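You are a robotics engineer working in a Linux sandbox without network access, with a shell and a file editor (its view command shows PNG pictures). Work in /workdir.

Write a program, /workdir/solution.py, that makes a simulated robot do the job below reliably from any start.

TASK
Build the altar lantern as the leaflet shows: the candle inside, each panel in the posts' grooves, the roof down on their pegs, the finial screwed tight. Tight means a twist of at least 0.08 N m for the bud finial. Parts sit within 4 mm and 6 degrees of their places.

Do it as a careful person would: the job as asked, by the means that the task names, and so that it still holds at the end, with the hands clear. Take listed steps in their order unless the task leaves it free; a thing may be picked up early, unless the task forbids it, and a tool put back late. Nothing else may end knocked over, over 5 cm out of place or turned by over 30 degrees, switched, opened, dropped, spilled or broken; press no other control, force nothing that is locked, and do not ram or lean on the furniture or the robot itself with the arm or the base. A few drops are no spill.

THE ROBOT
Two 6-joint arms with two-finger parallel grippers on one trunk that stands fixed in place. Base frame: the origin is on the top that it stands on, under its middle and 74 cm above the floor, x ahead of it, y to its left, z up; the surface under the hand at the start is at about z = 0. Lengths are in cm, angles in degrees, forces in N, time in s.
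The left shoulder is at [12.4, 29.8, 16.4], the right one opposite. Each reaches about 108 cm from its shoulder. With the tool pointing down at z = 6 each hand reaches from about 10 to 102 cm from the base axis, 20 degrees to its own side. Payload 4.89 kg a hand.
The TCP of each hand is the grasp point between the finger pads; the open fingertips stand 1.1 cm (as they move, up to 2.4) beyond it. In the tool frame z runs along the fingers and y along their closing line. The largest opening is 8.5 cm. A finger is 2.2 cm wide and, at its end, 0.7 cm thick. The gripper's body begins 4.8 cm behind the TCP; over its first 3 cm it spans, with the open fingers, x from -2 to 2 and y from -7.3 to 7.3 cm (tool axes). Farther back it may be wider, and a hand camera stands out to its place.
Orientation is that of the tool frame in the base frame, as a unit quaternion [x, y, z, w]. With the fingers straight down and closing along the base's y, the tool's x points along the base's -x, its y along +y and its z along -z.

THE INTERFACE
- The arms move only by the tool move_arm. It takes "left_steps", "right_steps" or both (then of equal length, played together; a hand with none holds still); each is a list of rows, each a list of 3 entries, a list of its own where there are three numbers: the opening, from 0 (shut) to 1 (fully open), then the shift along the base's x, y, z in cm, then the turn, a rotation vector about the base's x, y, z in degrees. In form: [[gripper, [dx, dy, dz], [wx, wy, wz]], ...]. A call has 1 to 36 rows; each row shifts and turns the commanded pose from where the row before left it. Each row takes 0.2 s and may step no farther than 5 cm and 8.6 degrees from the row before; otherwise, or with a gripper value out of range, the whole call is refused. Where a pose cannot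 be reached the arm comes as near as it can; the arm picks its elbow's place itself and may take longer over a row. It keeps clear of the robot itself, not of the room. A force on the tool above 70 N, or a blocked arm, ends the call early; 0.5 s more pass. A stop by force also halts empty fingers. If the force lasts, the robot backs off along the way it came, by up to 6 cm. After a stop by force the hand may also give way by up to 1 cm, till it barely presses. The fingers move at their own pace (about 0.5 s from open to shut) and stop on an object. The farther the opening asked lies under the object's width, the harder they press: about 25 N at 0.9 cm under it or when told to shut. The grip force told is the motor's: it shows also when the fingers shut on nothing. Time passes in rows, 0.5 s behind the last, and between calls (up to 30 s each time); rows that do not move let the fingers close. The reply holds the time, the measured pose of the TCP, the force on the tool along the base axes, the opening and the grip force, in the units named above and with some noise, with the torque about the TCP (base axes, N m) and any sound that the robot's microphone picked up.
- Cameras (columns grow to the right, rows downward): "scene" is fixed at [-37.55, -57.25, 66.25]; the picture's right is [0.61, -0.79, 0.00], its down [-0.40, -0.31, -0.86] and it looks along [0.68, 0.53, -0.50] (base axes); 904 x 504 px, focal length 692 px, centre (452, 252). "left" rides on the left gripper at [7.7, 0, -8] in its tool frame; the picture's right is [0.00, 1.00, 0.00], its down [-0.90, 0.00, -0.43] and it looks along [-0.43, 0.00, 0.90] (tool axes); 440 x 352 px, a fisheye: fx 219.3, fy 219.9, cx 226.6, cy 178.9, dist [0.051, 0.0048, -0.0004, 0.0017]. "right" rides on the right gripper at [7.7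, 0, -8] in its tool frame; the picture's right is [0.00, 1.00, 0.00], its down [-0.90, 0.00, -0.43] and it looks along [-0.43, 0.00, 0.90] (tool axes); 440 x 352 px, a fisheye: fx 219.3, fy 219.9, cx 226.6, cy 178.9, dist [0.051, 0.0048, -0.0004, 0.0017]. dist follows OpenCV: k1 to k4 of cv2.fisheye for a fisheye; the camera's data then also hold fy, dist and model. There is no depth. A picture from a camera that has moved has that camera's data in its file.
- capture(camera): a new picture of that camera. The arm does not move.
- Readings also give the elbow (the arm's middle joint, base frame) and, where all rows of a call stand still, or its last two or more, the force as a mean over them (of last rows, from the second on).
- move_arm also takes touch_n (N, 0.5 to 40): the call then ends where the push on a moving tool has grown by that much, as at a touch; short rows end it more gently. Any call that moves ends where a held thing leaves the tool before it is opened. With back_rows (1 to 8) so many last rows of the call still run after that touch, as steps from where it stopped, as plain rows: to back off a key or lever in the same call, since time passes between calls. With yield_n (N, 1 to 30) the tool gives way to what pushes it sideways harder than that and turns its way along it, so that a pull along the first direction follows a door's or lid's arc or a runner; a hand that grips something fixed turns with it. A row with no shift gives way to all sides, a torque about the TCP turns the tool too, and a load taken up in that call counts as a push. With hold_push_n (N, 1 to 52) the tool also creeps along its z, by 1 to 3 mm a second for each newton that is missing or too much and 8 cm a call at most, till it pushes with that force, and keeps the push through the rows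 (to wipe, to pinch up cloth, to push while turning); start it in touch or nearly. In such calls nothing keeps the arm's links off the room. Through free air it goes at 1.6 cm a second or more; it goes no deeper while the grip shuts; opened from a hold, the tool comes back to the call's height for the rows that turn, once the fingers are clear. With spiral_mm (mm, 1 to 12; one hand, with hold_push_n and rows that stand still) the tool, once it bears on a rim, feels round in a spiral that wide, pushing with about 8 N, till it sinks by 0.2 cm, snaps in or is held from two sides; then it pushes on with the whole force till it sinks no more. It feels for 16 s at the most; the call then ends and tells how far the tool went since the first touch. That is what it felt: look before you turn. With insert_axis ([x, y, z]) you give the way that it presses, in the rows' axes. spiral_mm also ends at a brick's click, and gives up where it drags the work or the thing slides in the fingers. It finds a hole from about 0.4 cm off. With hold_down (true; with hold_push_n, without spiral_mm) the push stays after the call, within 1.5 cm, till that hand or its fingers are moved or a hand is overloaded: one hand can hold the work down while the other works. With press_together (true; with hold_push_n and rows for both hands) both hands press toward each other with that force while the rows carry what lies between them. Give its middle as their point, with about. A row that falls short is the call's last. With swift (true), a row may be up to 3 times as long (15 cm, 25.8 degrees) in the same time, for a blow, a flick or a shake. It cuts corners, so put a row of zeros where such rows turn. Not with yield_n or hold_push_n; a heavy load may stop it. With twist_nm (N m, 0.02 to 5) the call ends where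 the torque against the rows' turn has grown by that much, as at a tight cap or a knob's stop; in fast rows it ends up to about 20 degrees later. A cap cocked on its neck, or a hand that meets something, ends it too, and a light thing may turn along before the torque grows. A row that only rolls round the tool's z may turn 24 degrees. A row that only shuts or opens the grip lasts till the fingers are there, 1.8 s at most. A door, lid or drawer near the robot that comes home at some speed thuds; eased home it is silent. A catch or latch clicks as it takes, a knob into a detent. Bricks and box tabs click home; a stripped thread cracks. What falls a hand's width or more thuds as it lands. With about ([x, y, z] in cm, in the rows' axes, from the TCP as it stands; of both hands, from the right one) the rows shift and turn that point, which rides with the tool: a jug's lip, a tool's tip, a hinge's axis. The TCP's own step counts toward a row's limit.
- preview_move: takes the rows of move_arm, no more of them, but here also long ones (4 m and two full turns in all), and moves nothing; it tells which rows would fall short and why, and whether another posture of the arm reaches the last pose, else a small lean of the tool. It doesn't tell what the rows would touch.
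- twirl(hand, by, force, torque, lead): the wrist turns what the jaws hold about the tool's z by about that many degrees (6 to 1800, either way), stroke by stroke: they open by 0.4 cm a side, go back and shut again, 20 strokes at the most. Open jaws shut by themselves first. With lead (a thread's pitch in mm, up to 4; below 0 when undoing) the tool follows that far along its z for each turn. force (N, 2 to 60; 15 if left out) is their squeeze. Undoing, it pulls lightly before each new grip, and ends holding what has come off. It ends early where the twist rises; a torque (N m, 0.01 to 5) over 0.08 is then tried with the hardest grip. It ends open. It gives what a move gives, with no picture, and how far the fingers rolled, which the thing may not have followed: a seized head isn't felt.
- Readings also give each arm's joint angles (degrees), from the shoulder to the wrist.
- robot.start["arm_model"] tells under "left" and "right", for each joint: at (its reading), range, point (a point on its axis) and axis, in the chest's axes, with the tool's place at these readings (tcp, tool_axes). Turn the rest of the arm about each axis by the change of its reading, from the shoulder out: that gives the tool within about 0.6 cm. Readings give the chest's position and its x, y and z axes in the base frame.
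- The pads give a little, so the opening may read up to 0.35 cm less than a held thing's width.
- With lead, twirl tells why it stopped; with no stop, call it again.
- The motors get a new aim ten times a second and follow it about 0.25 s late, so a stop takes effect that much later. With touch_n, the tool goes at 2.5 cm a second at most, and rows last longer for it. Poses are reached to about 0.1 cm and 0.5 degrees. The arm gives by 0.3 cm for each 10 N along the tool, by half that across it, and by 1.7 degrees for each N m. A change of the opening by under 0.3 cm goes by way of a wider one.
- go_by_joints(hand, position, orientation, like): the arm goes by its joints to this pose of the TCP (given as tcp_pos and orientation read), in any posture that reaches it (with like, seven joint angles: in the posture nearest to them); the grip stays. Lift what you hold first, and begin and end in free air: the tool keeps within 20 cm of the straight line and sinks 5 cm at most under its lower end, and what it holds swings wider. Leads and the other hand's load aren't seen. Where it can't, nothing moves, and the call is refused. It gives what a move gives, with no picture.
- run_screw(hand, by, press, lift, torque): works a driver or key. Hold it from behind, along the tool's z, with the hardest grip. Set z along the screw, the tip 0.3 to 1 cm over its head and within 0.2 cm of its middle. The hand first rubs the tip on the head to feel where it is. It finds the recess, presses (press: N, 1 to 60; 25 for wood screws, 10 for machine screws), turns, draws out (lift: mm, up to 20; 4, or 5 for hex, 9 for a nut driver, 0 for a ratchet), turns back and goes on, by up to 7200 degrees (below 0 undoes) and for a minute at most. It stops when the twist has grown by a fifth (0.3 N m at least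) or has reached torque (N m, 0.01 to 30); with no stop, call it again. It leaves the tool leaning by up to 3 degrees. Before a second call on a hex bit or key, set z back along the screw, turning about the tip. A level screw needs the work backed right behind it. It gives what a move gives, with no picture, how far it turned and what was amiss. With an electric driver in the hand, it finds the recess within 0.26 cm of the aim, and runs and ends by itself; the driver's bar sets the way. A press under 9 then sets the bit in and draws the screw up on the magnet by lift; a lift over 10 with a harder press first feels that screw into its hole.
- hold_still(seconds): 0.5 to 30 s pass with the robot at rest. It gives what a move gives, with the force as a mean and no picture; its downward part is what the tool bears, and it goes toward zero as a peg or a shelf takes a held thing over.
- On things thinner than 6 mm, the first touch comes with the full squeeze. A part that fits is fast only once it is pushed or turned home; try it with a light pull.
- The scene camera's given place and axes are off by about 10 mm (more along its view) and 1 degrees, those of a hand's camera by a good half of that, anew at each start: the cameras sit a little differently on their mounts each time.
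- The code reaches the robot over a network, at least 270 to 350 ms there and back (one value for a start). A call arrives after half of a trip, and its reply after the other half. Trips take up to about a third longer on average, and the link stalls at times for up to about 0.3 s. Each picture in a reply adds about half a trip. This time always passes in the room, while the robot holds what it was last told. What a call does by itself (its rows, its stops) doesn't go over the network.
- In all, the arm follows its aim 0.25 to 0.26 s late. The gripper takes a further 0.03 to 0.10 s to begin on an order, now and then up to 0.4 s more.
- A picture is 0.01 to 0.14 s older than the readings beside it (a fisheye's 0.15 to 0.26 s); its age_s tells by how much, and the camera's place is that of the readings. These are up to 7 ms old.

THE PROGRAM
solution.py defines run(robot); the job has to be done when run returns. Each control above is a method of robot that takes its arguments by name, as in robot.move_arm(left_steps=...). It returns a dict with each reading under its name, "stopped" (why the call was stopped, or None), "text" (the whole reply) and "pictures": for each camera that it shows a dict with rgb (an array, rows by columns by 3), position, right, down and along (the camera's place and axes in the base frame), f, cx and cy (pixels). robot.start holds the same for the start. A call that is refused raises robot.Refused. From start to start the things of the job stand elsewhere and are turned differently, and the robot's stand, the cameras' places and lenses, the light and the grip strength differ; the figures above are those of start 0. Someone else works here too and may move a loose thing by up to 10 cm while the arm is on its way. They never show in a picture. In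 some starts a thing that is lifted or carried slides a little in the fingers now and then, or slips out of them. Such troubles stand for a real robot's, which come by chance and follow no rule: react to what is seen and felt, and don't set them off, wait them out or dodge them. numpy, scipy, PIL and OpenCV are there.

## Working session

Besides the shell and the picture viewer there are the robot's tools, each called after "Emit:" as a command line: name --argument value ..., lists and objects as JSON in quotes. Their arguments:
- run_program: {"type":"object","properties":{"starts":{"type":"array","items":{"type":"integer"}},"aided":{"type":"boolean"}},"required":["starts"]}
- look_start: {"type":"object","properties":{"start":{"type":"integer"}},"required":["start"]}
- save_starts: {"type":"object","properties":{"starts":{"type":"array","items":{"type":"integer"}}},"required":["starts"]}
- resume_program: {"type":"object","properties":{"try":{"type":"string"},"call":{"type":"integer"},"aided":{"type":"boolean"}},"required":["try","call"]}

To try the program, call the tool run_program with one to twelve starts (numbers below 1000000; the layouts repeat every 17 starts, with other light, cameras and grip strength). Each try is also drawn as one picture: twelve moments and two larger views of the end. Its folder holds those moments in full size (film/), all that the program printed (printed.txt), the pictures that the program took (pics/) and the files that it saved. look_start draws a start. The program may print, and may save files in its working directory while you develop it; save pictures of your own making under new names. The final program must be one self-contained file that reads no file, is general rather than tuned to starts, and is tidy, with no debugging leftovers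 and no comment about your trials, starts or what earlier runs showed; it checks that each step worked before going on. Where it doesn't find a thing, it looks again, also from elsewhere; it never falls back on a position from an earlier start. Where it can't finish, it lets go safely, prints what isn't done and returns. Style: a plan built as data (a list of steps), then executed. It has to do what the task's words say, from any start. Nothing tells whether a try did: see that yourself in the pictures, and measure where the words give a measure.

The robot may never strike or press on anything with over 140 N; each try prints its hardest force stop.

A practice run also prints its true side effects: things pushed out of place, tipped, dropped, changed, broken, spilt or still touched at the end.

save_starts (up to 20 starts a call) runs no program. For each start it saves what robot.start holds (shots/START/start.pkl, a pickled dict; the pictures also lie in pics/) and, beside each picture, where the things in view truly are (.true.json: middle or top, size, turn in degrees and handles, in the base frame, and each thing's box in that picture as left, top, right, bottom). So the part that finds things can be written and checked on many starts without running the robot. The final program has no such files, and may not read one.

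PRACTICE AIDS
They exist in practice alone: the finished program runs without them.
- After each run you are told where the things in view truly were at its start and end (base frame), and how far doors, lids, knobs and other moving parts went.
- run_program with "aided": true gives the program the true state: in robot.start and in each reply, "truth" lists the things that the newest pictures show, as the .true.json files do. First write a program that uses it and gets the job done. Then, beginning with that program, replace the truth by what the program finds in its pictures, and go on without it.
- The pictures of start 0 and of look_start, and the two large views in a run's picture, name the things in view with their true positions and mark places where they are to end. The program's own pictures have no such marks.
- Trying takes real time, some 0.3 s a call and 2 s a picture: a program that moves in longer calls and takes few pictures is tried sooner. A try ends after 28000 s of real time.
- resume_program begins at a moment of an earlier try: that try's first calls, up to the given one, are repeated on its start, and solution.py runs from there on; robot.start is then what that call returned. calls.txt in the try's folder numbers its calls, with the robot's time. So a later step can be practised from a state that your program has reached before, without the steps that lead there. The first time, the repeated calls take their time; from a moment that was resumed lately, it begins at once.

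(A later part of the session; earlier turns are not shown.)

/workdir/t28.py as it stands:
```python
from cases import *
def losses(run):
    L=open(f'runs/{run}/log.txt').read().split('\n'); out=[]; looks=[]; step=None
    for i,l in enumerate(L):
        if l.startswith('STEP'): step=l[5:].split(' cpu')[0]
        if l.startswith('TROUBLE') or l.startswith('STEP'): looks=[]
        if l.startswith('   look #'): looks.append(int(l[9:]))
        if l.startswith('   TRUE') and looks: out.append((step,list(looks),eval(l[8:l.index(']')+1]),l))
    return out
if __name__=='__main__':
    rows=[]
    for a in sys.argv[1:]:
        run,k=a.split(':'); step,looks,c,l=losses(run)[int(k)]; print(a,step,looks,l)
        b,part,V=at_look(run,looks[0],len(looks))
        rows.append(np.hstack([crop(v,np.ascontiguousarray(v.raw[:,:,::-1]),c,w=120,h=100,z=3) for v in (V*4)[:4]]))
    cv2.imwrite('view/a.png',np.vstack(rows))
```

Emit:
run_program --starts '[812,813,814,815]' --aided true

```text
start 812: the program ran to its end; ended at 965 s after 382 calls; force stops 0; side effects: none; picture: runs/038_start812/film.png
truly, at the start (base frame, cm): lantern base middle [13.8, 14.8, 2.0], turned -105.0 degrees; battery candle middle [46.8, 13.8, 3.1], turned 22.0 degrees; lantern post middle [27.6, 47.2, 7.0], turned -15.0 degrees; pierced panel middle [43.3, 45.9, 5.4], turned -1.0 degrees; lantern post middle [32.0, 46.0, 7.0], turned -15.0 degrees; pierced panel middle [43.3, 42.9, 5.4], turned -1.0 degrees; lantern post middle [26.4, 42.8, 7.0], turned -15.0 degrees; pierced panel middle [43.2, 39.9, 5.4], turned -1.0 degrees; lantern post middle [30.9, 41.6, 7.0], turned -15.0 degrees; pierced panel middle [43.1, 36.9, 5.4], turned -1.0 degrees; lantern post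 middle [25.3, 38.5, 7.0], turned -15.0 degrees; pierced panel middle [43.1, 33.9, 5.4], turned -1.0 degrees; lantern post middle [29.7, 37.3, 7.0], turned -15.0 degrees; pierced panel middle [43.0, 30.9, 5.4], turned -1.0 degrees; lantern roof middle [38.7, -3.2, 3.2], turned 24.0 degrees; bud finial middle [25.1, -19.2, 2.1], turned 60.0 degrees
truly, at the end (base frame, cm): lantern base middle [13.8, 14.8, 2.0], turned -105.0 degrees; battery candle middle [13.8, 14.7, 6.3], turned -24.0 degrees; lantern post middle [9.2, 19.5, 7.8], turned 135.0 degrees; pierced panel middle [43.3, 45.9, 5.4], turned -1.0 degrees; lantern post middle [12.1, 8.4, 7.8], turned -104.0 degrees; pierced panel middle [43.3, 42.7, 5.4], turned -1.0 degrees; lantern post middle [15.5, 21.2, 7.8], turned 76.0 degrees; pierced panel middle [43.2, 39.9, 5.4], turned -1.0 degrees; lantern post middle [37.4, 45.6, 3.3], turned 135.0 degrees; pierced panel middle [43.1, 36.9, 5.4], turned -1.0 degrees; lantern post middle [20.2, 16.5, 7.8], turned 15.0 degrees; pierced panel middle [43.1, 33.9, 5.4], turned -1.0 degrees; lantern post middle [7.4, 13.1, 7.8], turned -166.0 degrees; pierced panel middle [43.0, 30.9, 5.4], turned -1.0 degrees; lantern roof middle [38.7, -3.2, 3.2], turned 24.0 degrees; bud finial middle [25.1, -19.2, 2.1], turned 60.0 degrees
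post 5: it slipped out of the fingers
post 5: no arm can take the post to its place
post 6: the post is not where it was seen
post 6: the post is not where it was seen
post 6: the post is not where it was seen
post 6: the post is not where it was seen
post 6: the post is not where it was seen
post 6: the post is not where it was seen
Stopped: post 6 keeps failing. Not done: post 6, panel 1, panel 2, panel 3, panel 4, panel 5, panel 6, roof, finial on its stud, finial tight.

start 813: the program ran to its end; ended at 855 s after 404 calls; force stops 0; side effects: none; picture: runs/038_start813/film.png
truly, at the start (base frame, cm): lantern base middle [23.6, -9.9, 2.0], turned 11.0 degrees; battery candle middle [37.0, -44.7, 3.1], turned -30.0 degrees; lantern post middle [22.5, 24.1, 7.0], turned -21.0 degrees; pierced panel middle [39.0, 23.8, 5.4], turned -1.0 degrees; lantern post middle [26.8, 22.4, 7.0], turned -21.0 degrees; pierced panel middle [39.0, 20.8, 5.4], turned -1.0 degrees; lantern post middle [20.8, 19.9, 7.0], turned -21.0 degrees; pierced panel middle [38.9, 17.8, 5.4], turned -1.0 degrees; lantern post middle [25.1, 18.2, 7.0], turned -21.0 degrees; pierced panel middle [38.9, 14.8, 5.4], turned -1.0 degrees; lantern post middle [19.2, 15.7, 7.0], turned -21.0 degrees; pierced panel middle [38.9, 11.8, 5.4], turned -1.0 degrees; lantern post middle [23.5, 14.0, 7.0], turned -21.0 degrees; pierced panel middle [38.8, 8.8, 5.4], turned -1.0 degrees; lantern roof middle [31.5, -30.5, 3.2], turned -90.0 degrees; bud finial middle [11.5, -25.6, 2.1], turned 42.0 degrees
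truly, at the end (base frame, cm): lantern base middle [23.7, -9.9, 2.0], turned 11.0 degrees; battery candle middle [23.7, -9.8, 6.3], turned 72.0 degrees; lantern post middle [19.4, -4.9, 7.8], turned 130.0 degrees; pierced panel middle [38.9, 23.8, 5.4], turned -1.0 degrees; lantern post middle [31.7, 17.1, 1.0], turned -163.0 degrees; pierced panel middle [38.8, 20.8, 5.4], turned -1.0 degrees; lantern post middle [25.9, -3.7, 7.8], turned 72.0 degrees; pierced panel middle [38.3, 17.6, 5.7], turned -1.0 degrees; lantern post middle [21.5, -16.1, 7.8], turned -110.0 degrees; pierced panel middle [38.7, 14.8, 5.4], turned -1.0 degrees; lantern post middle [30.2, -8.7, 7.8], turned 12.0 degrees; pierced panel middle [38.7, 11.8, 5.4], turned -1.0 degrees; lantern post middle [17.2, -11.1, 7.8], turned -169.0 degrees; pierced panel middle [38.7, 8.8, 5.4], turned -1.0 degrees; lantern roof middle [31.5, -30.5, 3.2], turned -90.0 degrees; bud finial middle [11.5, -25.6, 2.1], turned 42.0 degrees
post 6: it slipped out of the fingers
post 6: no arm can take the post to its place
post 6: no arm can take the post to its place
post 6: no arm can take the post to its place
post 6: no arm can take the post to its place
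post 6: no arm can take the post to its place
Stopped: post 6 keeps failing. Not done: post 6, panel 1, panel 2, panel 3, panel 4, panel 5, panel 6, roof, finial on its stud, finial tight.

start 814: the program ran to its end; ended at 871 s after 444 calls; force stops 0; side effects: none; picture: runs/038_start814/film.png
truly, at the start (base frame, cm): lantern base middle [8.2, -17.8, 2.0], turned 120.0 degrees; battery candle middle [33.0, -10.7, 3.1], turned 168.0 degrees; lantern post middle [10.7, 12.9, 7.0], turned 27.0 degrees; pierced panel middle [34.1, 15.2, 5.4], turned -8.0 degrees; lantern post middle [14.8, 15.0, 7.0], turned 27.0 degrees; pierced panel middle [33.6, 12.2, 5.4], turned -8.0 degrees; lantern post middle [12.8, 8.9, 7.0], turned 27.0 degrees; pierced panel middle [33.2, 9.3, 5.4], turned -8.0 degrees; lantern post middle [16.9, 11.0, 7.0], turned 27.0 degrees; pierced panel middle [32.7, 6.3, 5.4], turned -8.0 degrees; lantern post middle [14.8, 4.9, 7.0], turned 27.0 degrees; pierced panel middle [32.3, 3.3, 5.4], turned -8.0 degrees; lantern post middle [18.9, 7.0, 7.0], turned 27.0 degrees; pierced panel middle [31.9, 0.4, 5.4], turned -8.0 degrees; lantern roof middle [30.7, -27.6, 3.2], turned -5.0 degrees; bud finial middle [21.0, -42.5, 2.1], turned 76.0 degrees
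truly, at the end (base frame, cm): lantern base middle [8.2, -17.7, 2.0], turned 120.0 degrees; battery candle middle [8.1, -17.7, 6.3], turned -104.0 degrees; lantern post middle [4.9, -12.0, 7.8], turned 120.0 degrees; pierced panel middle [34.1, 15.2, 5.4], turned -8.0 degrees; lantern post middle [20.4, 12.1, 1.0], turned -153.0 degrees; pierced panel middle [33.6, 12.2, 5.4], turned -8.0 degrees; lantern post middle [11.5, -12.0, 7.8], turned 59.0 degrees; pierced panel middle [33.2, 9.3, 5.4], turned -8.0 degrees; lantern post middle [4.9, -23.4, 7.8], turned -121.0 degrees; pierced panel middle [32.7, 6.3, 5.4], turned -8.0 degrees; lantern post middle [14.8, -17.7, 7.8], turned -1.0 degrees; pierced panel middle [32.3, 3.3, 5.4], turned -8.0 degrees; lantern post middle [1.6, -17.7, 7.8], turned -179.0 degrees; pierced panel middle [31.9, 0.4, 5.4], turned -8.0 degrees; lantern roof middle [30.7, -27.6, 3.2], turned -5.0 degrees; bud finial middle [21.0, -42.5, 2.1], turned 76.0 degrees
candle: it slipped out of the fingers
post 6: it slipped out of the fingers
post 6: no arm can take the post to its place
post 6: the fingers met something by the post
post 6: the fingers met something by the post
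post 6: the fingers met something by the post
post 6: the fingers met something by the post
Stopped: post 6 keeps failing. Not done: post 6, panel 1, panel 2, panel 3, panel 4, panel 5, panel 6, roof, finial on its stud, finial tight.

start 815: the program ran to its end; ended at 1197 s after 640 calls; force stops 0; side effects: none; picture: runs/038_start815/film.png
truly, at the start (base frame, cm): lantern base middle [35.1, 8.2, 2.0], turned 102.0 degrees; lantern post middle [12.7, 23.8, 7.0], turned 1.0 degrees; pierced panel middle [41.2, 44.8, 5.4], turned -3.0 degrees; lantern post middle [17.2, 23.9, 7.0], turned 2.0 degrees; pierced panel middle [41.0, 41.8, 5.4], turned -3.0 degrees; lantern post middle [12.7, 19.3, 7.0], turned 1.0 degrees; pierced panel middle [40.9, 38.8, 5.4], turned -3.0 degrees; lantern post middle [17.3, 19.4, 7.0], turned 1.0 degrees; pierced panel middle [40.7, 35.8, 5.4], turned -3.0 degrees; lantern post middle [12.8, 14.8, 7.0], turned 1.0 degrees; pierced panel middle [40.6, 32.8, 5.4], turned -3.0 degrees; lantern post middle [17.4, 14.9, 7.0], turned 1.0 degrees; pierced panel middle [40.5, 29.8, 5.4], turned -3.0 degrees; lantern roof middle [37.5, -16.1, 3.2], turned -120.0 degrees; bud finial middle [8.4, -4.7, 2.1], turned -91.0 degrees; lantern leaflet middle [62.1, 7.3, 13.3], turned -91.0 degrees
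truly, at the end (base frame, cm): lantern base middle [35.1, 8.2, 2.0], turned 102.0 degrees; lantern post middle [33.8, 14.7, 7.8], turned 102.0 degrees; pierced panel middle [38.9, 4.0, 8.2], turned 41.0 degrees; lantern post middle [36.4, 1.8, 7.8], turned -78.0 degrees; pierced panel middle [33.2, 2.8, 8.2], turned -19.0 degrees; lantern post middle [40.0, 12.6, 7.8], turned 41.0 degrees; pierced panel middle [29.5, 7.2, 8.2], turned -79.0 degrees; lantern post middle [30.1, 3.9, 7.8], turned -139.0 degrees; pierced panel middle [31.4, 12.5, 8.2], turned -138.0 degrees; lantern post middle [41.3, 6.1, 7.8], turned -19.0 degrees; pierced panel middle [36.9, 13.7, 8.2], turned -19.0 degrees; lantern post middle [28.8, 10.4, 7.8], turned 162.0 degrees; pierced panel middle [40.7, 9.3, 8.2], turned 102.0 degrees; lantern roof middle [42.1, -24.6, 3.2], turned -120.0 degrees; bud finial middle [8.4, -4.7, 2.1], turned -91.0 degrees; lantern leaflet middle [62.1, 7.3, 13.3], turned -91.0 degrees
post 2: it slipped out of the fingers
panel 3: it slipped out of the fingers
roof: it slipped out of the fingers
roof: no arm can take the roof to its place
roof: no arm can take the roof to its place
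roof: no arm can take the roof to its place
roof: no arm can take the roof to its place
roof: no arm can take the roof to its place
Stopped: roof keeps failing. Not done: roof, finial on its stud, finial tight.
```

```bash
cd /workdir; awk '/STEP roof/{f=1} f' runs/038_start815/log.txt | grep -vE 'touch_n|hold_push|locate trial' | cut -c1-200 | head -110
```

```text
STEP roof cpu 57
grasps [('l', array([-60.,   0.]), 60, -2.9), ('l', array([-30.,   0.]), 0, -2.9), ('l', array([-90.,   0.]), 60, -2.9)] 138
approach left [-60.   0.] 60 room 2.5 2.5
   preview every row is in reach
   [1098] l 22r  pose=[ 37.81 -15.89  10.32 -60.26   0.14  -0.21] miss=[ 2.4   1.94 -0.34] F=[-0.2  0.3 -0.1] w=4.99 g=0.0  
   look #96
sight roof 0.84 205 [-0.09 -0.02  0.    0.    0.    0.12]
   [1116] l 2r  pose=[ 37.44 -16.22   5.98 -60.26   0.14  -0.21] miss=[-0.81  0.16  1.15] F=[0.5 0.  4.5] w=3.41 g=33.9  
INJECT roof ('fall', 3)
   [1118] l 7r  pose=[ 37.58 -16.2    8.85 -60.26  -0.02  -0.26] miss=[ 0.59  0.36 -0.15] F=[ 0.8  0.1 -3.7] w=3.41 g=33.4  
   [1120] l 2r  pose=[ 37.58 -16.2    8.85 -60.26  -0.02  -0.26] miss=[ 0.59  0.36 -0.15] F=[-0.1  0.1  0.2] w=4.41 g=0.1  
   [1121] l 2r  pose=[ 37.58 -16.2    8.84 -60.26  -0.02  -0.26] miss=[ 0.59  0.36 -0.25] F=[-0.1  0.   0.6] w=2.26 g=0.1  
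   [1123] l 2r  pose=[ 37.58 -16.2    8.84 -60.26  -0.02  -0.26] miss=[ 0.59  0.36 -0.25] F=[-0.1  0.7  0. ] w=5.02 g=0.1  
   [1125] l 6r  pose=[ 37.36 -16.15  13.21 -60.26  -0.02  -0.26] miss=[-1.61  0.86 -0.6 ] F=[ 0.3 -0.6  0.1] w=5.02 g=0.1  
TROUBLE it slipped out of the fingers
travel left [ 37.36 -16.15  25.21 -60.26  -0.02  -0.26] room 2.5
   [1127] l 6r  pose=[ 37.01 -16.28  25.12 -60.26  -0.02  -0.26] miss=[-3.5 -1.3 -0.9] F=[-0.8 -0.4 -0.2] w=5.02 g=0.1  
   [1128] l 2r  pose=[ 37.02 -16.29  25.11 -60.26  -0.02  -0.26] miss=[ 0.1  -1.01 -0.73] F=[0.7 0.3 1.2] w=8.51 g=0.0  
   preview every row is in reach
   [1132] l 12r  pose=[  44.6    -9.13   28.17 -134.97    0.06    0.15] miss=[3.13 2.98 0.67] F=[ 0.3 -0.4 -0.7] w=8.51 g=0.0  
   look #97
   preview every row is in reach
   [1137] l 14r  pose=[ 30.64  -9.45  28.02 -44.92  -0.19  -0.17] miss=[-1.83 -0.22 -0.83] F=[ 0.7  0.4 -1.1] w=8.51 g=0.1  
   look #98
   preview every row is in reach
   [1142] l 14r  pose=[ 30.91 -22.93  28.07  45.13   0.11   0.04] miss=[ 0.87 -0.38 -0.33] F=[0.4 0.4 1.5] w=8.51 g=0.0  
   look #99
   preview every row is in reach
   [1150] l 35r  pose=[ 46.82 -18.67  28.   164.94  -0.08   0.24] miss=[ 0.69 -0.46 -1.03] F=[-0.1 -0.9  0.4] w=8.51 g=0.0  
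   look #100
locate seats [1.06, 0.27]
LOCATE roof 1.06 [ 37.56 -16.13   3.05] [0. 0. 1.]
   TRUE [37.5, -16.1, 3.2] tilt 0 off 0.16 found carrier None
grasps [('l', array([-60.,   0.]), 60, -2.9), ('l', array([-30.,   0.]), 0, -2.9), ('l', array([-90.,   0.]), 60, -2.9)] 138
approach left [-60.   0.] 60 room 2.5 2.5
   preview every row is in reach
   [1157] l 20r  pose=[ 37.57 -16.14  10.33 -60.51  -0.24   0.27] miss=[ 0.09 -0.18  0.46] F=[ 0.1 -0.6 -0.5] w=5.05 g=0.1  
   look #101
sight roof 0.11 205 [-0.04 -0.24 -0.   -0.   -0.    0.24]
travel left [ 37.57 -16.14  22.33 -60.51  -0.18   0.24] room 2.5
   [1160] l 7r  pose=[ 37.82 -16.17  22.48 -60.51  -0.24   0.27] miss=[ 2.5 -0.3  1.5] F=[ 0.2  0.  -0.3] w=5.05 g=0.0  
   [1162] l 2r  pose=[ 37.83 -16.17  22.46 -60.51  -0.24   0.27] miss=[ 0.1  -0.21  0.85] F=[0.3 0.1 0.9] w=8.53 g=0.0  
   preview every row is in reach
   [1165] l 12r  pose=[  44.2    -9.48   28.23 -134.97    0.38    0.28] miss=[-0.83 -0.73  1.27] F=[-0.1 -0.2 -0.1] w=8.53 g=0.0  
   look #102
   preview every row is in reach
   [1170] l 15r  pose=[ 30.71  -9.45  27.94 -45.18   0.36  -0.03] miss=[-1.09 -0.43 -1.63] F=[-0.3 -0.3 -0.2] w=8.53 g=0.0  
   look #103
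   preview every row is in reach
   [1175] l 15r  pose=[ 30.72 -22.81  28.01  45.03   0.06   0.15] miss=[-0.99  0.61 -0.93] F=[0.7 0.5 0.5] w=8.53 g=0.0  
   look #104
   preview every row is in reach
   [1184] l 35r  pose=[ 46.89 -18.48  28.03 164.94   0.13   0.1 ] miss=[ 1.43  1.23 -0.73] F=[-0.6 -0.6  0.7] w=8.53 g=0.1  
   look #105
locate seats [0.17, 0.3]
LOCATE roof 0.95 [ 42.12 -24.63  -0.59] [-0.   -0.01 -1.  ]
   TRUE [42.1, -24.6, 3.2] tilt 0 off 3.79 found carrier None
grasps [] 0
TROUBLE no arm can take the roof to its place
grasps [] 0
TROUBLE no arm can take the roof to its place
grasps [] 0
TROUBLE no arm can take the roof to its place
grasps [] 0
TROUBLE no arm can take the roof to its place
grasps [] 0
TROUBLE no arm can take the roof to its place
CRASH Traceback (most recent call last):
  File "solution.py", line 1839, in run
    builder.perform(to_do[0])
    ~~~~~~~~~~~~~~~^^^^^^^^^^
  File "solution.py", line 1864, in perform
    def perform(self, step): NOW[0] = step.name; return _perform(self, step)
                                                        ~~~~~~~~^^^^^^^^^^^^
  File "solution.py", line 1789, in perform
    raise Trouble(f'{step.name} keeps failing')
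<run_path>.Trouble: roof keeps failing

travel left [ 46.89 -18.48  40.03 164.95   0.09   0.12] room 2.5
   [1196] l 6r  pose=[ 47.16 -18.35  39.97 165.05   0.13   0.1 ] miss=[ 2.7  1.3 -0.6] F=[ 0.1  0.  -0.1] w=8.53 g=0.0  
```

View /workdir/runs/038_start815/film.png

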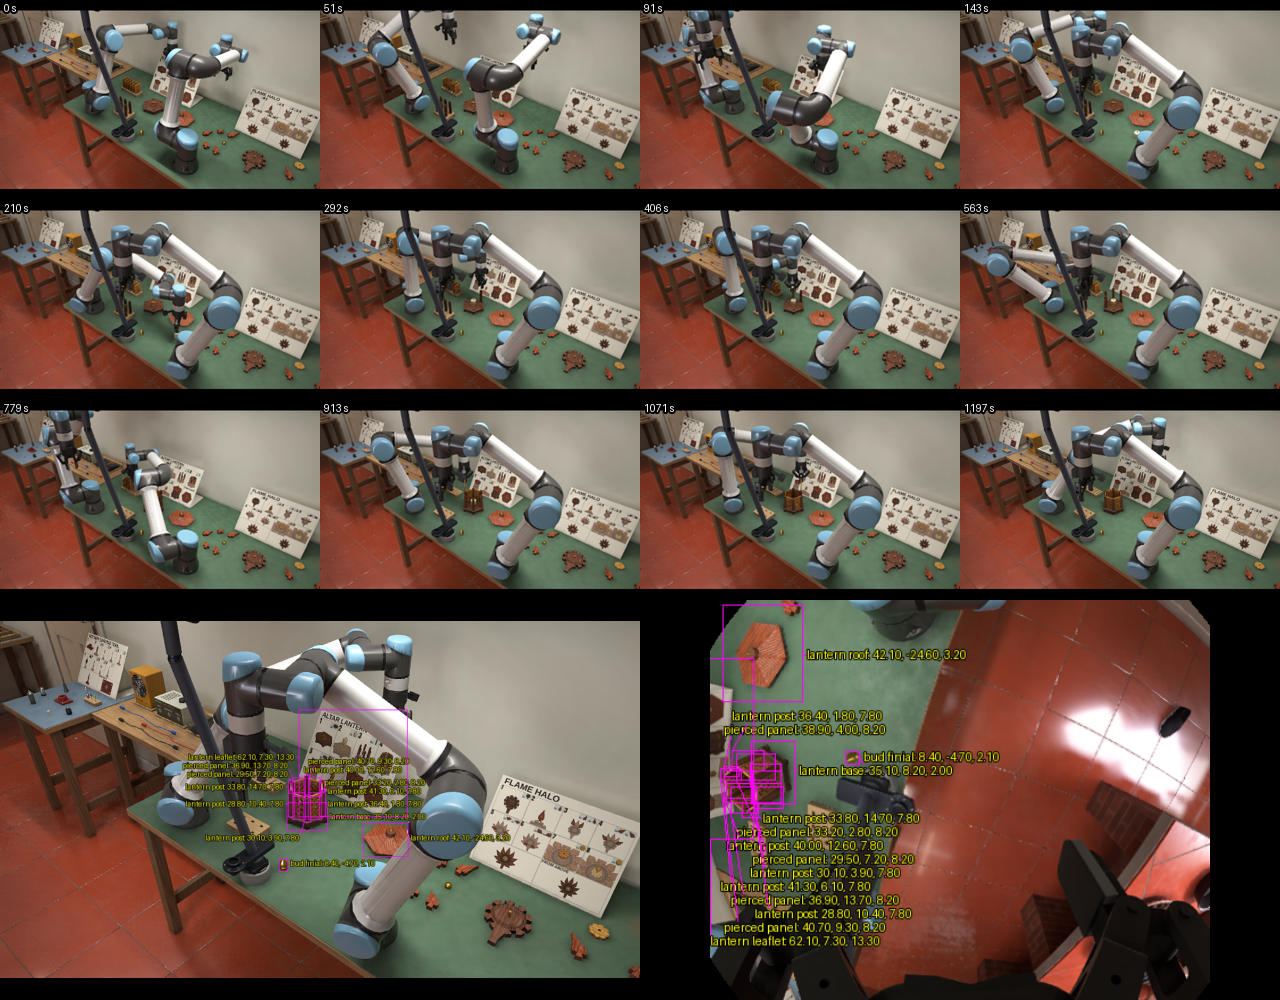

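```bash
cd /workdir && cat t21.py | head -60; sed -n '/^class Traces/,$p' src/e_survey.py; for s in 812 813 814; do echo == $s; grep -E '^(ROLL|LOCATE|TROUBLE|   TRUE|INJECT|approach)' runs/038_start$s/log.txt | awk '/INJECT post/{f=1} f' | cut -c1-200 | uniq | head -24; done
```

```text
from t28 import *
import multiprocessing as mp
def one(a):
    run,(step,looks,c,l)=a
    b,part,V=at_look(run,looks[0],len(looks)); del L[:]; b.locate(part,V); p=apply(part.pose,part.middle)
    out=f"{run[-3:]} {step} {l[8:].split('off')[0]} off {np.linalg.norm(p-c):.2f} {'MISSING' if part in b.missing else ''}"
    if part in b.missing or not part.astray or part.kind not in SLOTS: return out
    def move(part,seat):
        nonlocal out
        g=b.approach(part,seat); out+=f"\n    move {g.arm.side} {pose_of(g.local).round(1)[[1,2,3,5]]} {pose_of(part.pose@g.local).round(0)} -> {pose_of(place_of(seat,g.spin)@g.local).round(0)} {[l for l in L if l.startswith('grasps')][-1][-12:]} {L[-2][-14:]}"; part.carrier,part.local=seat.onto,seat.local@upright(0,0,0,g.spin)
    b.move=move; t=time.time(); base=b.things['base']
    while True:
        try: b.stand_up(part); break
        except Trouble as e: out+=f'\n    FAIL {e}'
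        rest=[p for p in b.parts if p.kind==part.kind and p is not part and not p.rides_on(base)]
        if not rest:
            if b.put_off: break
            b.put_off=[part]; continue
        n=sum(p.kind==part.kind and p.rides_on(base) for p in b.parts); rest[0].carrier=base; rest[0].local=next(s.local for s in PLAN if s.name==f'{part.kind} {n+1}')
    return out+' %.0fs'%(time.time()-t)
if __name__=='__main__':
    jobs=[]
    for a in sys.argv[1:]:
        if ':' in a: r,k=a.split(':'); jobs.append((r,losses(r)[int(k)]))
        else: jobs+=[(r.split('/')[-1],x) for r in sorted(glob.glob(f'runs/{a}*')) for x in losses(r.split('/')[-1])]
    with mp.Pool(2) as P:
        for r in P.imap(one,jobs): print(r,flush=True)
class Traces:
    """How much better (up to 1) or worse (down to -1) a paint accounts for each pixel of some views than the known parts do."""

    def __init__(self, views, paint, scene, clutter):
        self.views, self.scene, self.images = views, scene, []
        clutter = np.vstack([clutter * [1, 1, share] for share in np.linspace(0, 1, 12)])
        for view in views:
            size = view.rgb.shape[1::-1]
            pixels = np.stack(np.meshgrid(*[np.arange(0.5, side, 2) for side in size]), -1)
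            depth, colour = cast(view.pose[:3, 3], view.rays(pixels).reshape(-1, 3), scene)
            depth, colour = depth.reshape(pixels.shape[:2]).clip(0, 200), colour.reshape(*pixels.shape[:2], 3)
            same = cv2.dilate((colour[..., None, :] == PAINTS[paint]).all(-1).any(-1).astype(np.float32), np.ones((2, 2)))
            heeded = cv2.resize((1 - same) * view.clear(pixels) * view.shows(pixels), size)
            mine = likeness(view.rgb, paint, 1.2)
            known = nearness(*[tones(cv2.GaussianBlur(rgb, (0, 0), 1.2)) for rgb in (view.rgb, cv2.resize(colour, size))]) + 0.05
            depth = cv2.resize(depth, size)
            for pixel in view.project(clutter[clutter[:, 2] < 30]).astype(int).tolist():
                cv2.circle(depth, pixel, 4, 0, -1)
            self.images.append(np.dstack([heeded * (mine - known) / (mine + known), depth]).astype(np.float32))

    def at(self, points):
        """What each view says for the paint at each of a table of points."""
        gains = []
        for view, image in zip(self.views, self.images):
            gain, depth = np.moveaxis(view.sample(image, view.project(points)), -1, 0)
            gains.append(gain * (depth > np.linalg.norm(points - view.pose[:3, 3], axis=-1) - 0.5))
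        return np.array(gains)

    def peaks(self, cells):
        """Up to three points, over some cells (x, y) of the bench, round which there is most of the paint."""
        points = np.stack([np.c_[cells, np.full(len(cells), z)] for z in (0.5, 1.5, 3, 4.5, 7, 10)], 1)
        gains = self.at(points)
        values = (gains + 2 * np.minimum(gains, 0)).sum(0) - gains.max(0)
        points, values = points[values > 0.2], values[values > 0.2]
        found = []
        while len(found) < 3 and len(points):
            near = cdist(points, points) < 3
            core = near[np.argmax(near @ values)]
            found.append(np.average(points[core], 0, values[core]))
            far = np.linalg.norm(points - found[-1], axis=1) > 7
            points, values = points[far], values[far]
        return found

    def merits(self, part, turns, places):
        """How much of the views a part accounts for with its middle at each of some places, turned by these matrices."""
        chance = np.random.default_rng(0)
        body = chance.permutation(outline([Part(part.kind, OWN)], 0.5) - part.middle)[:60]
        body *= np.sqrt(np.linspace(0.05, 1, len(body)))[:, None]
        size = np.ptp(part.corners, axis=0)
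        rays = unit(places - np.array([view.pose[:3, 3] for view in self.views])[:, None])
        areas = np.abs(np.einsum('vni,nij->vnj', rays, turns)) @ (size.prod() / size)
        return np.sum(areas * self.at(np.einsum('nij,mj->nmi', turns, body) + places[:, None]).mean(2), 0)

    def fill(self, part, peak):
        """The pose near a peak in which a part, resting on the bench or on the known parts, best accounts for the views."""
        span = np.arange(-12, 12.1, 0.2)
        floor = np.stack(np.meshgrid(peak[0] + span, peak[1] + span, 0), -1).reshape(-1, 3)
        ground = cv2.erode(-leeway(floor, -UP, self.scene).reshape(len(span), -1).astype(np.float32), np.ones((2, 2)))
        body = outline([Part(part.kind, OWN)], 0.6) - part.middle
        chance = np.random.default_rng(0)
        turns, places = Rotation.random(60, chance), np.tile(peak, (60, 1))
        for shift, turn in ((2, 90), (1.2, 30), (1, 15), (0.6, 10), (0.3, 5), (0.15, 2.5)):
            parents = np.arange(3000) % len(places)
            turns = Rotation.from_rotvec(chance.normal(0, turn, (3000, 3)), degrees=True) * turns[parents]
            places = places[parents] + chance.normal(0, shift, (3000, 3))
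            points = np.einsum('nij,mj->nmi', turns.as_matrix(), body)
            cells = ((points[..., :2] + places[:, None, :2] - peak[:2] - span[0]) / 0.2).astype(np.float32)
            places[:, 2] = (cv2.remap(ground, cells, None, cv2.INTER_NEAREST) - points[..., 2]).max(1)
            best = np.argsort(-self.merits(part, turns.as_matrix(), places))[:60]
            turns, places = turns[best], places[best]
        return frame(places[0], turns[0].as_rotvec(degrees=True)) @ frame(-part.middle)
== 812
INJECT post 5 ('carry', (2, -0.39))
TROUBLE it slipped out of the fingers
LOCATE post 0.94 [37.39 45.52  3.4 ] [ 0.85  0.52 -0.  ]
   TRUE [37.4, 45.5, 3.3] tilt 91 off 0.10 found carrier None
ROLL 4 185 151 240 204 145 275 50 27 0 459 471 468 52 108 92 156 181 148 x axis up 0.9990423686990346 -0.994683085714097
TROUBLE no arm can take the post to its place
approach left [0. 0.] 0 room 1.2 0.7
ROLL 0  x axis up -0.994683085714097 -0.994683085714097
TROUBLE the post is not where it was seen
LOCATE post 0.96 [37.35 45.6   3.19] [ 0.85  0.53 -0.02]
   TRUE [37.4, 45.6, 3.3] tilt 91 off 0.12 found carrier None
ROLL 0  x axis up -0.9937894448695799 -0.9937894448695799
TROUBLE the post is not where it was seen
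LOCATE post 0.97 [37.42 45.62  3.2 ] [0.85 0.52 0.  ]
   TRUE [37.4, 45.6, 3.3] tilt 91 off 0.11 found carrier None
ROLL 0  x axis up 0.998029133771877 0.998029133771877
TROUBLE the post is not where it was seen
LOCATE post 0.97 [37.41 45.62  3.2 ] [0.85 0.52 0.  ]
   TRUE [37.4, 45.6, 3.3] tilt 91 off 0.10 found carrier None
ROLL 0  x axis up 0.9986349688195958 0.9986349688195958
TROUBLE the post is not where it was seen
LOCATE post 0.98 [37.42 45.62  3.2 ] [ 0.85  0.52 -0.  ]
   TRUE [37.4, 45.6, 3.3] tilt 91 off 0.11 found carrier None
ROLL 0  x axis up 0.9934123228377744 0.9934123228377744
== 813
INJECT post 6 ('carry', (3, 0.72))
TROUBLE it slipped out of the fingers
LOCATE post 0.91 [31.72 17.14  1.  ] [ 0.29 -0.96  0.  ]
   TRUE [31.7, 17.1, 1.0] tilt 90 off 0.05 found carrier None
ROLL 4 176 149 135 247 104 96 417 417 416 111 128 98 382 384 381 281 198 153 x axis up 0.9934203358831226 -0.771343747987078
TROUBLE no arm can take the post to its place
ROLL 4 386 386 106 61 32 375 368 374 282 292 137 127 127 147 194 44 62 387 x axis up -0.771343747987078 -0.7764972396192088
TROUBLE no arm can take the post to its place
ROLL 4 405 406 73 14 19 370 367 366 250 159 121 136 101 87 224 20 63 404 x axis up -0.7764972396192088 -0.7799844457548193
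TROUBLE no arm can take the post to its place
ROLL 4 383 385 95 68 33 373 373 192 279 423 155 148 141 115 199 74 75 387 x axis up -0.7799844457548193 0.7511597313715787
TROUBLE no arm can take the post to its place
ROLL 4 323 147 143 157 93 244 79 84 412 414 416 90 77 39 378 377 378 377 x axis up 0.7511597313715787 -0.7803228799074792
TROUBLE no arm can take the post to its place
== 814
INJECT post 6 ('carry', (2, 0.71))
TROUBLE it slipped out of the fingers
LOCATE post 0.85 [20.45 12.1   1.  ] [ 0.45 -0.89  0.01]
   TRUE [20.4, 12.1, 1.0] tilt 90 off 0.05 found carrier None
ROLL 4 228 188 256 142 136 409 412 412 176 155 153 186 382 382 374 224 261 249 x axis up 0.9828320284654123 -0.7694591363796199
TROUBLE no arm can take the post to its place
ROLL 4 415 416 152 148 113 402 401 399 396 273 255 220 197 131 237 139 133 412 x axis up -0.7694591363796199 -0.7711165827172999
approach left [39.54 60.  ] 0 room 2.5 2.5
approach left [39.54 45.  ] 0 room 2.5 2.5
TROUBLE the fingers met something by the post
ROLL 4 376 373 95 96 91 297 297 296 336 203 205 191 132 132 202 78 51 377 x axis up -0.7617944176587177 -0.7693507848455471
approach left [39.7 60. ] 0 room 2.5 2.5
approach left [39.7 45. ] 0 room 2.5 2.5
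TROUBLE the fingers met something by the post
ROLL 4 356 356 106 123 103 318 335 322 370 438 246 228 143 176 175 118 93 353 x axis up -0.754621819917448 0.8219707267750015
approach left [-145.29   45.  ] 180 room 2.5 2.5
approach left [ 34.71 -45.  ] 180 room 2.5 2.5
approach right [ 34.71 -45.  ] 0 room 2.5 2.5
TROUBLE the fingers met something by the post
ROLL 4 212 236 183 143 162 311 125 86 338 352 350 91 144 78 185 188 187 292 x axis up 0.7576956175619266 -0.7653991474697898
approach right [-139.95  -45.  ] 180 room 2.5 2.5
TROUBLE the fingers met something by the post
```

```bash
cd /workdir && awk '/INJECT post/{f=1} f' runs/038_start812/log.txt | grep -vE 'touch_n|hold_push|locate trial|look #|preview every|^grasps|PUSHED' | cut -c1-170 | sed -n '8,75p'; echo; awk '/INJECT post/{f=1} f' runs/038_start814/log.txt | grep -B9 -m2 'fingers met' | cut -c1-220
```

```text
   [528] l 5r  pose=[ 31.08  41.13  44.99 -14.82   0.     0.  ] miss=[ 2.  -0.8 -0.1] F=[-0.2  0.6  0.5] w=3.44 g=0.1  
   [530] l 2r  pose=[ 31.08  41.13  44.99 -14.82  -0.11   0.01] miss=[ 1.4  -0.56 -0.07] F=[0.2 0.5 0.3] w=8.5 g=0.0  
   [535] l 19r  pose=[  37.46   48.02   28.13 -134.97    0.06    0.15] miss=[1.   0.76 0.27] F=[ 0.3  0.3 -0.4] w=8.5 g=0.0  
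   [540] l 19r  pose=[ 24.01  47.88  28.08 -45.13   0.26   0.02] miss=[ 1.14 -0.64 -0.23] F=[-0.2 -0.5 -0.6] w=8.5 g=0.1  
   [547] l 22r  pose=[23.93 34.44 28.08 45.03  0.11  0.04] miss=[ 0.34 -0.4  -0.23] F=[-0.7  1.   1. ] w=8.5 g=0.0  
   [553] l 18r  pose=[ 39.88  38.79  28.17 165.07   0.11  -0.01] miss=[0.56 0.42 0.67] F=[-0.1  0.3  0.4] w=8.5 g=0.0  
locate seats [0.31, 0.31, 0.35]
LOCATE post 0.94 [37.39 45.52  3.4 ] [ 0.85  0.52 -0.  ]
   TRUE [37.4, 45.5, 3.3] tilt 91 off 0.10 found carrier None
   [582] l 23r  pose=[36.57 45.14 10.24 31.69 -0.22 -0.06] miss=[-0.5   1.    1.88] F=[0.7 0.4 0.1] w=8.5 g=0.1  
   [587] l 19r  pose=[ 37.9   44.84  10.03 121.43   0.1   -0.06] miss=[ 0.28  0.97 -0.22] F=[ 0.8 -0.4  0.5] w=8.5 g=0.0  
   [597] l 36r  pose=[  37.92   46.48   13.96 -118.5     0.04    0.16] miss=[ 0.93  1.61 -0.81] F=[-0.3  0.2 -0.7] w=8.5 g=0.1  
   [598] l 3r  pose=[  37.98   46.52   10.07 -118.41    0.1     0.06] miss=[1.53 2.01 0.18] F=[0.7 0.  0.7] w=8.5 g=0.0  
   [603] l 16r  pose=[ 36.91  46.12  10.01 -58.41  -0.1    0.06] miss=[-0.07 -1.72 -0.42] F=[-0.6  0.1 -0.3] w=8.5 g=0.0  
ROLL 4 185 151 240 204 145 275 50 27 0 459 471 468 52 108 92 156 181 148 x axis up 0.9990423686990346 -0.994683085714097
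TROUBLE no arm can take the post to its place
approach left [0. 0.] 0 room 1.2 0.7
   [623] l 12r  pose=[ 32.12  45.95  17.76 -15.17   0.     0.  ] miss=[ 0.74 -0.63 -0.28] F=[-0.3  0.   0.4] w=3.41 g=0.1  
sight post rack 0.96 303 [0.01 0.   0.   0.   0.   0.04]
shown post 0.93 [ 0.03 -0.01 -0.07 -0.07  0.07 -0.25]
shown post 0.68 [-0.03  0.01 -0.08  0.05 -0.09  0.58]
   [639] l 2r  pose=[ 32.08  46.08  12.05 -15.17   0.     0.  ] miss=[0.83 0.31 0.44] F=[ 0.7 -0.8 -0.2] w=2.01 g=32.9  
   [641] l 7r  pose=[ 32.03  46.03  15.04 -15.17   0.     0.  ] miss=[ 0.33 -0.19  0.34] F=[ 0.2  0.3 -0.2] w=2.01 g=33.0  
held post [0.83 0.72 0.65 0.63 0.59 0.59 0.62 0.6 ] foot [ 0.03 -0.    0.02] turn [0.06 0.14 1.01]
travel left [  12.08    8.42   17.95 -103.86    0.06    0.14] room 0.7
   [648] l 23r  pose=[  12.07    8.51   17.99 -103.65    0.07   -0.09] miss=[-0.09  0.91  0.4 ] F=[ 0.7 -0.5 -0.2] w=2.01 g=32.4  
held post [0.92 0.85 0.62 0.63 0.63 0.65 0.65 0.54] foot [ 0.01 -0.   -0.01] turn [0.09 0.1  1.06]
sight base 0.95 750 [ 0.03  0.01  0.    0.    0.   -0.04]
PROBE post [0. 0. 0.]
ENTRY False foot mm [-0.19  0.08 12.1 ]
HOME True foot mm [0.1  0.15 0.9 ]
   [661] l 2r  pose=[  12.11    8.4    12.84 -103.65    0.07   -0.09] miss=[ 0.69 -0.43  0.  ] F=[-0.1 -1.2 -0.6] w=3.47 g=0.1  
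   [664] l 7r  pose=[  12.06    8.48   18.55 -103.65    0.07   -0.09] miss=[ 0.19  0.37 -0.78] F=[-0.3 -0.3 -0.1] w=3.47 g=0.0  
sight base 0.95 817 [ 0.01 -0.    0.    0.    0.   -0.03]
shown post 0.97 [ 0.04 -0.01 -0.02 -0.12  0.09  0.95]
STEP post 6 cpu 78
travel left [  9.63  12.08  52.   -56.68   0.     0.  ] room 2.5
   [672] l 12r  pose=[  9.69  12.13  52.03 -56.72  -0.01  -0.26] miss=[0.57 0.53 0.3 ] F=[ 1.1 -0.1 -0.5] w=3.47 g=0.0  
   [675] l 12r  pose=[ -15.82   21.14   51.9  -110.11   -0.12   -0.23] miss=[ 0.06 -0.71 -1.  ] F=[-0.4 -0.5  0.4] w=3.47 g=0.0  
ROLL 0  x axis up -0.994683085714097 -0.994683085714097
TROUBLE the post is not where it was seen
travel right [-15.75 -21.21  51.92 109.79   0.03  -0.16] room 2.5
   [682] r 18r  pose=[-15.66 -21.3   51.86 110.2   -0.1   -0.35] miss=[ 0.9 -0.9 -0.6] F=[ 1.  -0.3  0. ] w=3.45 g=0.0  
   [683] r 2r  pose=[-15.66 -21.29  51.86 110.2   -0.1   -0.35] miss=[ 0.63 -0.53 -0.42] F=[ 0.4  0.3 -0.2] w=8.54 g=0.0  
   [690] r 26r  pose=[22.55 39.7  28.14 15.06  0.05 -0.34] miss=[-1.07  0.68  0.37] F=[-0.6  0.1  0. ] w=8.54 g=0.1  
   [693] r 6r  pose=[25.09 35.49 28.06 45.03  0.15 -0.06] miss=[-0.31  1.26 -0.43] F=[ 0.  -0.1  0.2] w=8.54 g=0.1  
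   [697] r 11r  pose=[ 34.3   32.81  28.01 105.21  -0.07  -0.09] miss=[-0.17 -0.9  -0.93] F=[0.4 0.  0.5] w=8.54 g=0.0  
locate seats [0.37, 0.37]
LOCATE post 0.96 [37.35 45.6   3.19] [ 0.85  0.53 -0.02]
   TRUE [37.4, 45.6, 3.3] tilt 91 off 0.12 found carrier None
travel right [  8.07 -11.93  52.    59.66   0.     0.  ] room 2.5
   [723] r 17r  pose=[  8.09 -11.84  52.01  59.75  -0.01   0.26] miss=[0.17 0.89 0.1 ] F=[-0.1  1.7 -0.1] w=8.54 g=0.0  
   [726] r 12r  pose=[-15.85 -21.17  52.11 109.95   0.13   0.19] miss=[-0.24  0.41  1.1 ] F=[ 0.8  0.4 -0.5] w=8.54 g=0.1  
ROLL 0  x axis up -0.9937894448695799 -0.9937894448695799
TROUBLE the post is not where it was seen
travel left [ -15.82   21.14   51.9  -110.11   -0.12   -0.23] room 2.5
   [735] l 18r  pose=[ -15.75   21.24   51.83 -110.11    0.04   -0.25] miss=[ 0.7  1.  -0.7] F=[-0.3 -0.4  0.5] w=3.47 g=0.0  
   [736] l 2r  pose=[ -15.75   21.23   51.82 -109.95    0.04   -0.25] miss=[ 0.49  0.6  -0.59] F=[ 0.5  0.1 -1.3] w=8.52 g=0.0  
   [747] r 26r  pose=[22.69 39.64 28.15 14.93 -0.14  0.21] miss=[ 0.52 -0.64  0.47] F=[ 0.  -1.2  0.6] w=8.54 g=0.0  
   [750] r 7r  pose=[25.05 35.39 28.11 44.92 -0.06 -0.15] miss=[-0.52 -0.46  0.07] F=[-0.5  0.3 -1. ] w=8.54 g=0.0  
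   [755] r 11r  pose=[ 34.3   33.    28.08 105.21  -0.14  -0.18] miss=[ 0.02  0.28 -0.23] F=[-0.1 -0.9 -0.3] w=8.54 g=0.1  
locate seats [0.38, 0.38]
LOCATE post 0.97 [37.42 45.62  3.2 ] [0.85 0.52 0.  ]
   TRUE [37.4, 45.6, 3.3] tilt 91 off 0.11 found carrier None
travel right [  8.02 -11.93  52.    59.77   0.     0.  ] room 2.5
   [786] r 17r  pose=[  8.06 -12.03  51.95  60.16   0.1    0.06] miss=[ 0.44 -1.05 -0.5 ] F=[-0.4  0.3  0.8] w=8.54 g=0.0  
   [790] r 12r  pose=[-15.63 -21.29  51.94 110.04   0.25  -0.04] miss=[ 1.96 -0.79 -0.6 ] F=[ 0.5 -0.2 -0.1] w=8.54 g=0.0  
ROLL 0  x axis up 0.998029133771877 0.998029133771877

   [712] l 19r  pose=[ 19.94  13.03   6.41 -62.86  -0.21 -44.52] miss=[-0.08  0.4  -1.3 ] F=[-0.2 -0.1 -0.6] w=4.04 g=0.1  
   look #74
sight post 0.75 170 [-0.02  0.03  0.01  0.02  0.01 -0.83]
   [714] l 2r {'touch_n': 6} pose=[ 20.03  12.96   6.17 -62.86  -0.21 -44.52] miss=[ 0.35 -0.22 -0.63] F=[ 0.2  0.2 -0.1] w=4.04 g=0.1  
   [715] l 2r {'touch_n': 6} pose=[ 20.01  12.94   5.91 -62.86  -0.21 -44.52] miss=[ 0.37 -0.79 -0.46] F=[ 0.4 -0.2  0.3] w=4.04 g=0.1  
   [716] l 2r {'touch_n': 6} pose=[ 19.95  13.04   5.59 -62.86  -0.21 -44.52] miss=[-0.16 -0.31 -0.81] F=[-0.1 -0.1  0.3] w=4.04 g=0.0  
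   [717] l 2r {'touch_n': 6} pose=[ 20.01  12.99   5.36 -62.86  -0.21 -44.52] miss=[ 0.02 -0.54 -0.6 ] F=[-1.1  1.1  0. ] w=4.04 g=0.1  
   [719] l 5r {'touch_n': 6} pose=[ 20.01  13.01   4.73 -62.8   -0.36 -44.56] miss=[ 0.02 -0.34 13.3 ] F=[0.  0.2 1.3] w=4.04 g=0.3 stopped in row 4 (left hand): the force on the tool changed by as much as was asked; the
   [721] l 8r  pose=[ 19.98  13.     8.69 -62.95  -0.25 -44.5 ] miss=[-0.28 -0.44 -0.4 ] F=[-0.2  0.3 -0.2] w=4.04 g=0.1  
TROUBLE the fingers met something by the post
--
   [756] l 21r  pose=[ 19.81  12.99   6.49 -62.88  -0.26 -44.32] miss=[-1.44 -0.   -0.5 ] F=[-0.1  0.2  0.3] w=4.04 g=0.1  
   look #79
sight post 0.77 170 [ 0.02 -0.02  0.01 -0.05 -0.04 -1.3 ]
   [758] l 2r {'touch_n': 6} pose=[ 19.98  13.01   6.23 -62.99  -1.14 -44.98] miss=[-0.94  0.2  -0.07] F=[-0.3 -1.1  0. ] w=4.04 g=0.1  
   [759] l 2r {'touch_n': 6} pose=[ 20.01  13.01   5.96 -63.03  -1.56 -44.47] miss=[-0.59  0.37  0.2 ] F=[0.  1.1 0. ] w=4.04 g=0.1  
   [760] l 2r {'touch_n': 6} pose=[ 19.92  12.93   5.62 -63.03  -1.56 -44.47] miss=[-1.2  -0.26 -0.1 ] F=[0.4 0.1 0.8] w=4.04 g=0.0  
   [761] l 2r {'touch_n': 6} pose=[ 20.02  12.98   5.37 -63.03  -1.56 -44.47] miss=[-0.62 -0.24  0.2 ] F=[ 0.2 -0.3  0.3] w=4.04 g=0.1  
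   [763] l 5r {'touch_n': 6} pose=[ 20.01  13.     4.7  -63.01  -1.61 -44.56] miss=[-0.72 -0.04 13.81] F=[0.6 0.1 0.3] w=4.04 g=0.0 stopped in row 3 (left hand): the force on the tool changed by as much as was asked; the
   [765] l 8r  pose=[ 20.    12.9    8.64 -63.12  -1.59 -44.45] miss=[-0.82 -1.04 -0.6 ] F=[ 0.7  0.1 -0.8] w=4.04 g=0.1  
TROUBLE the fingers met something by the post
```

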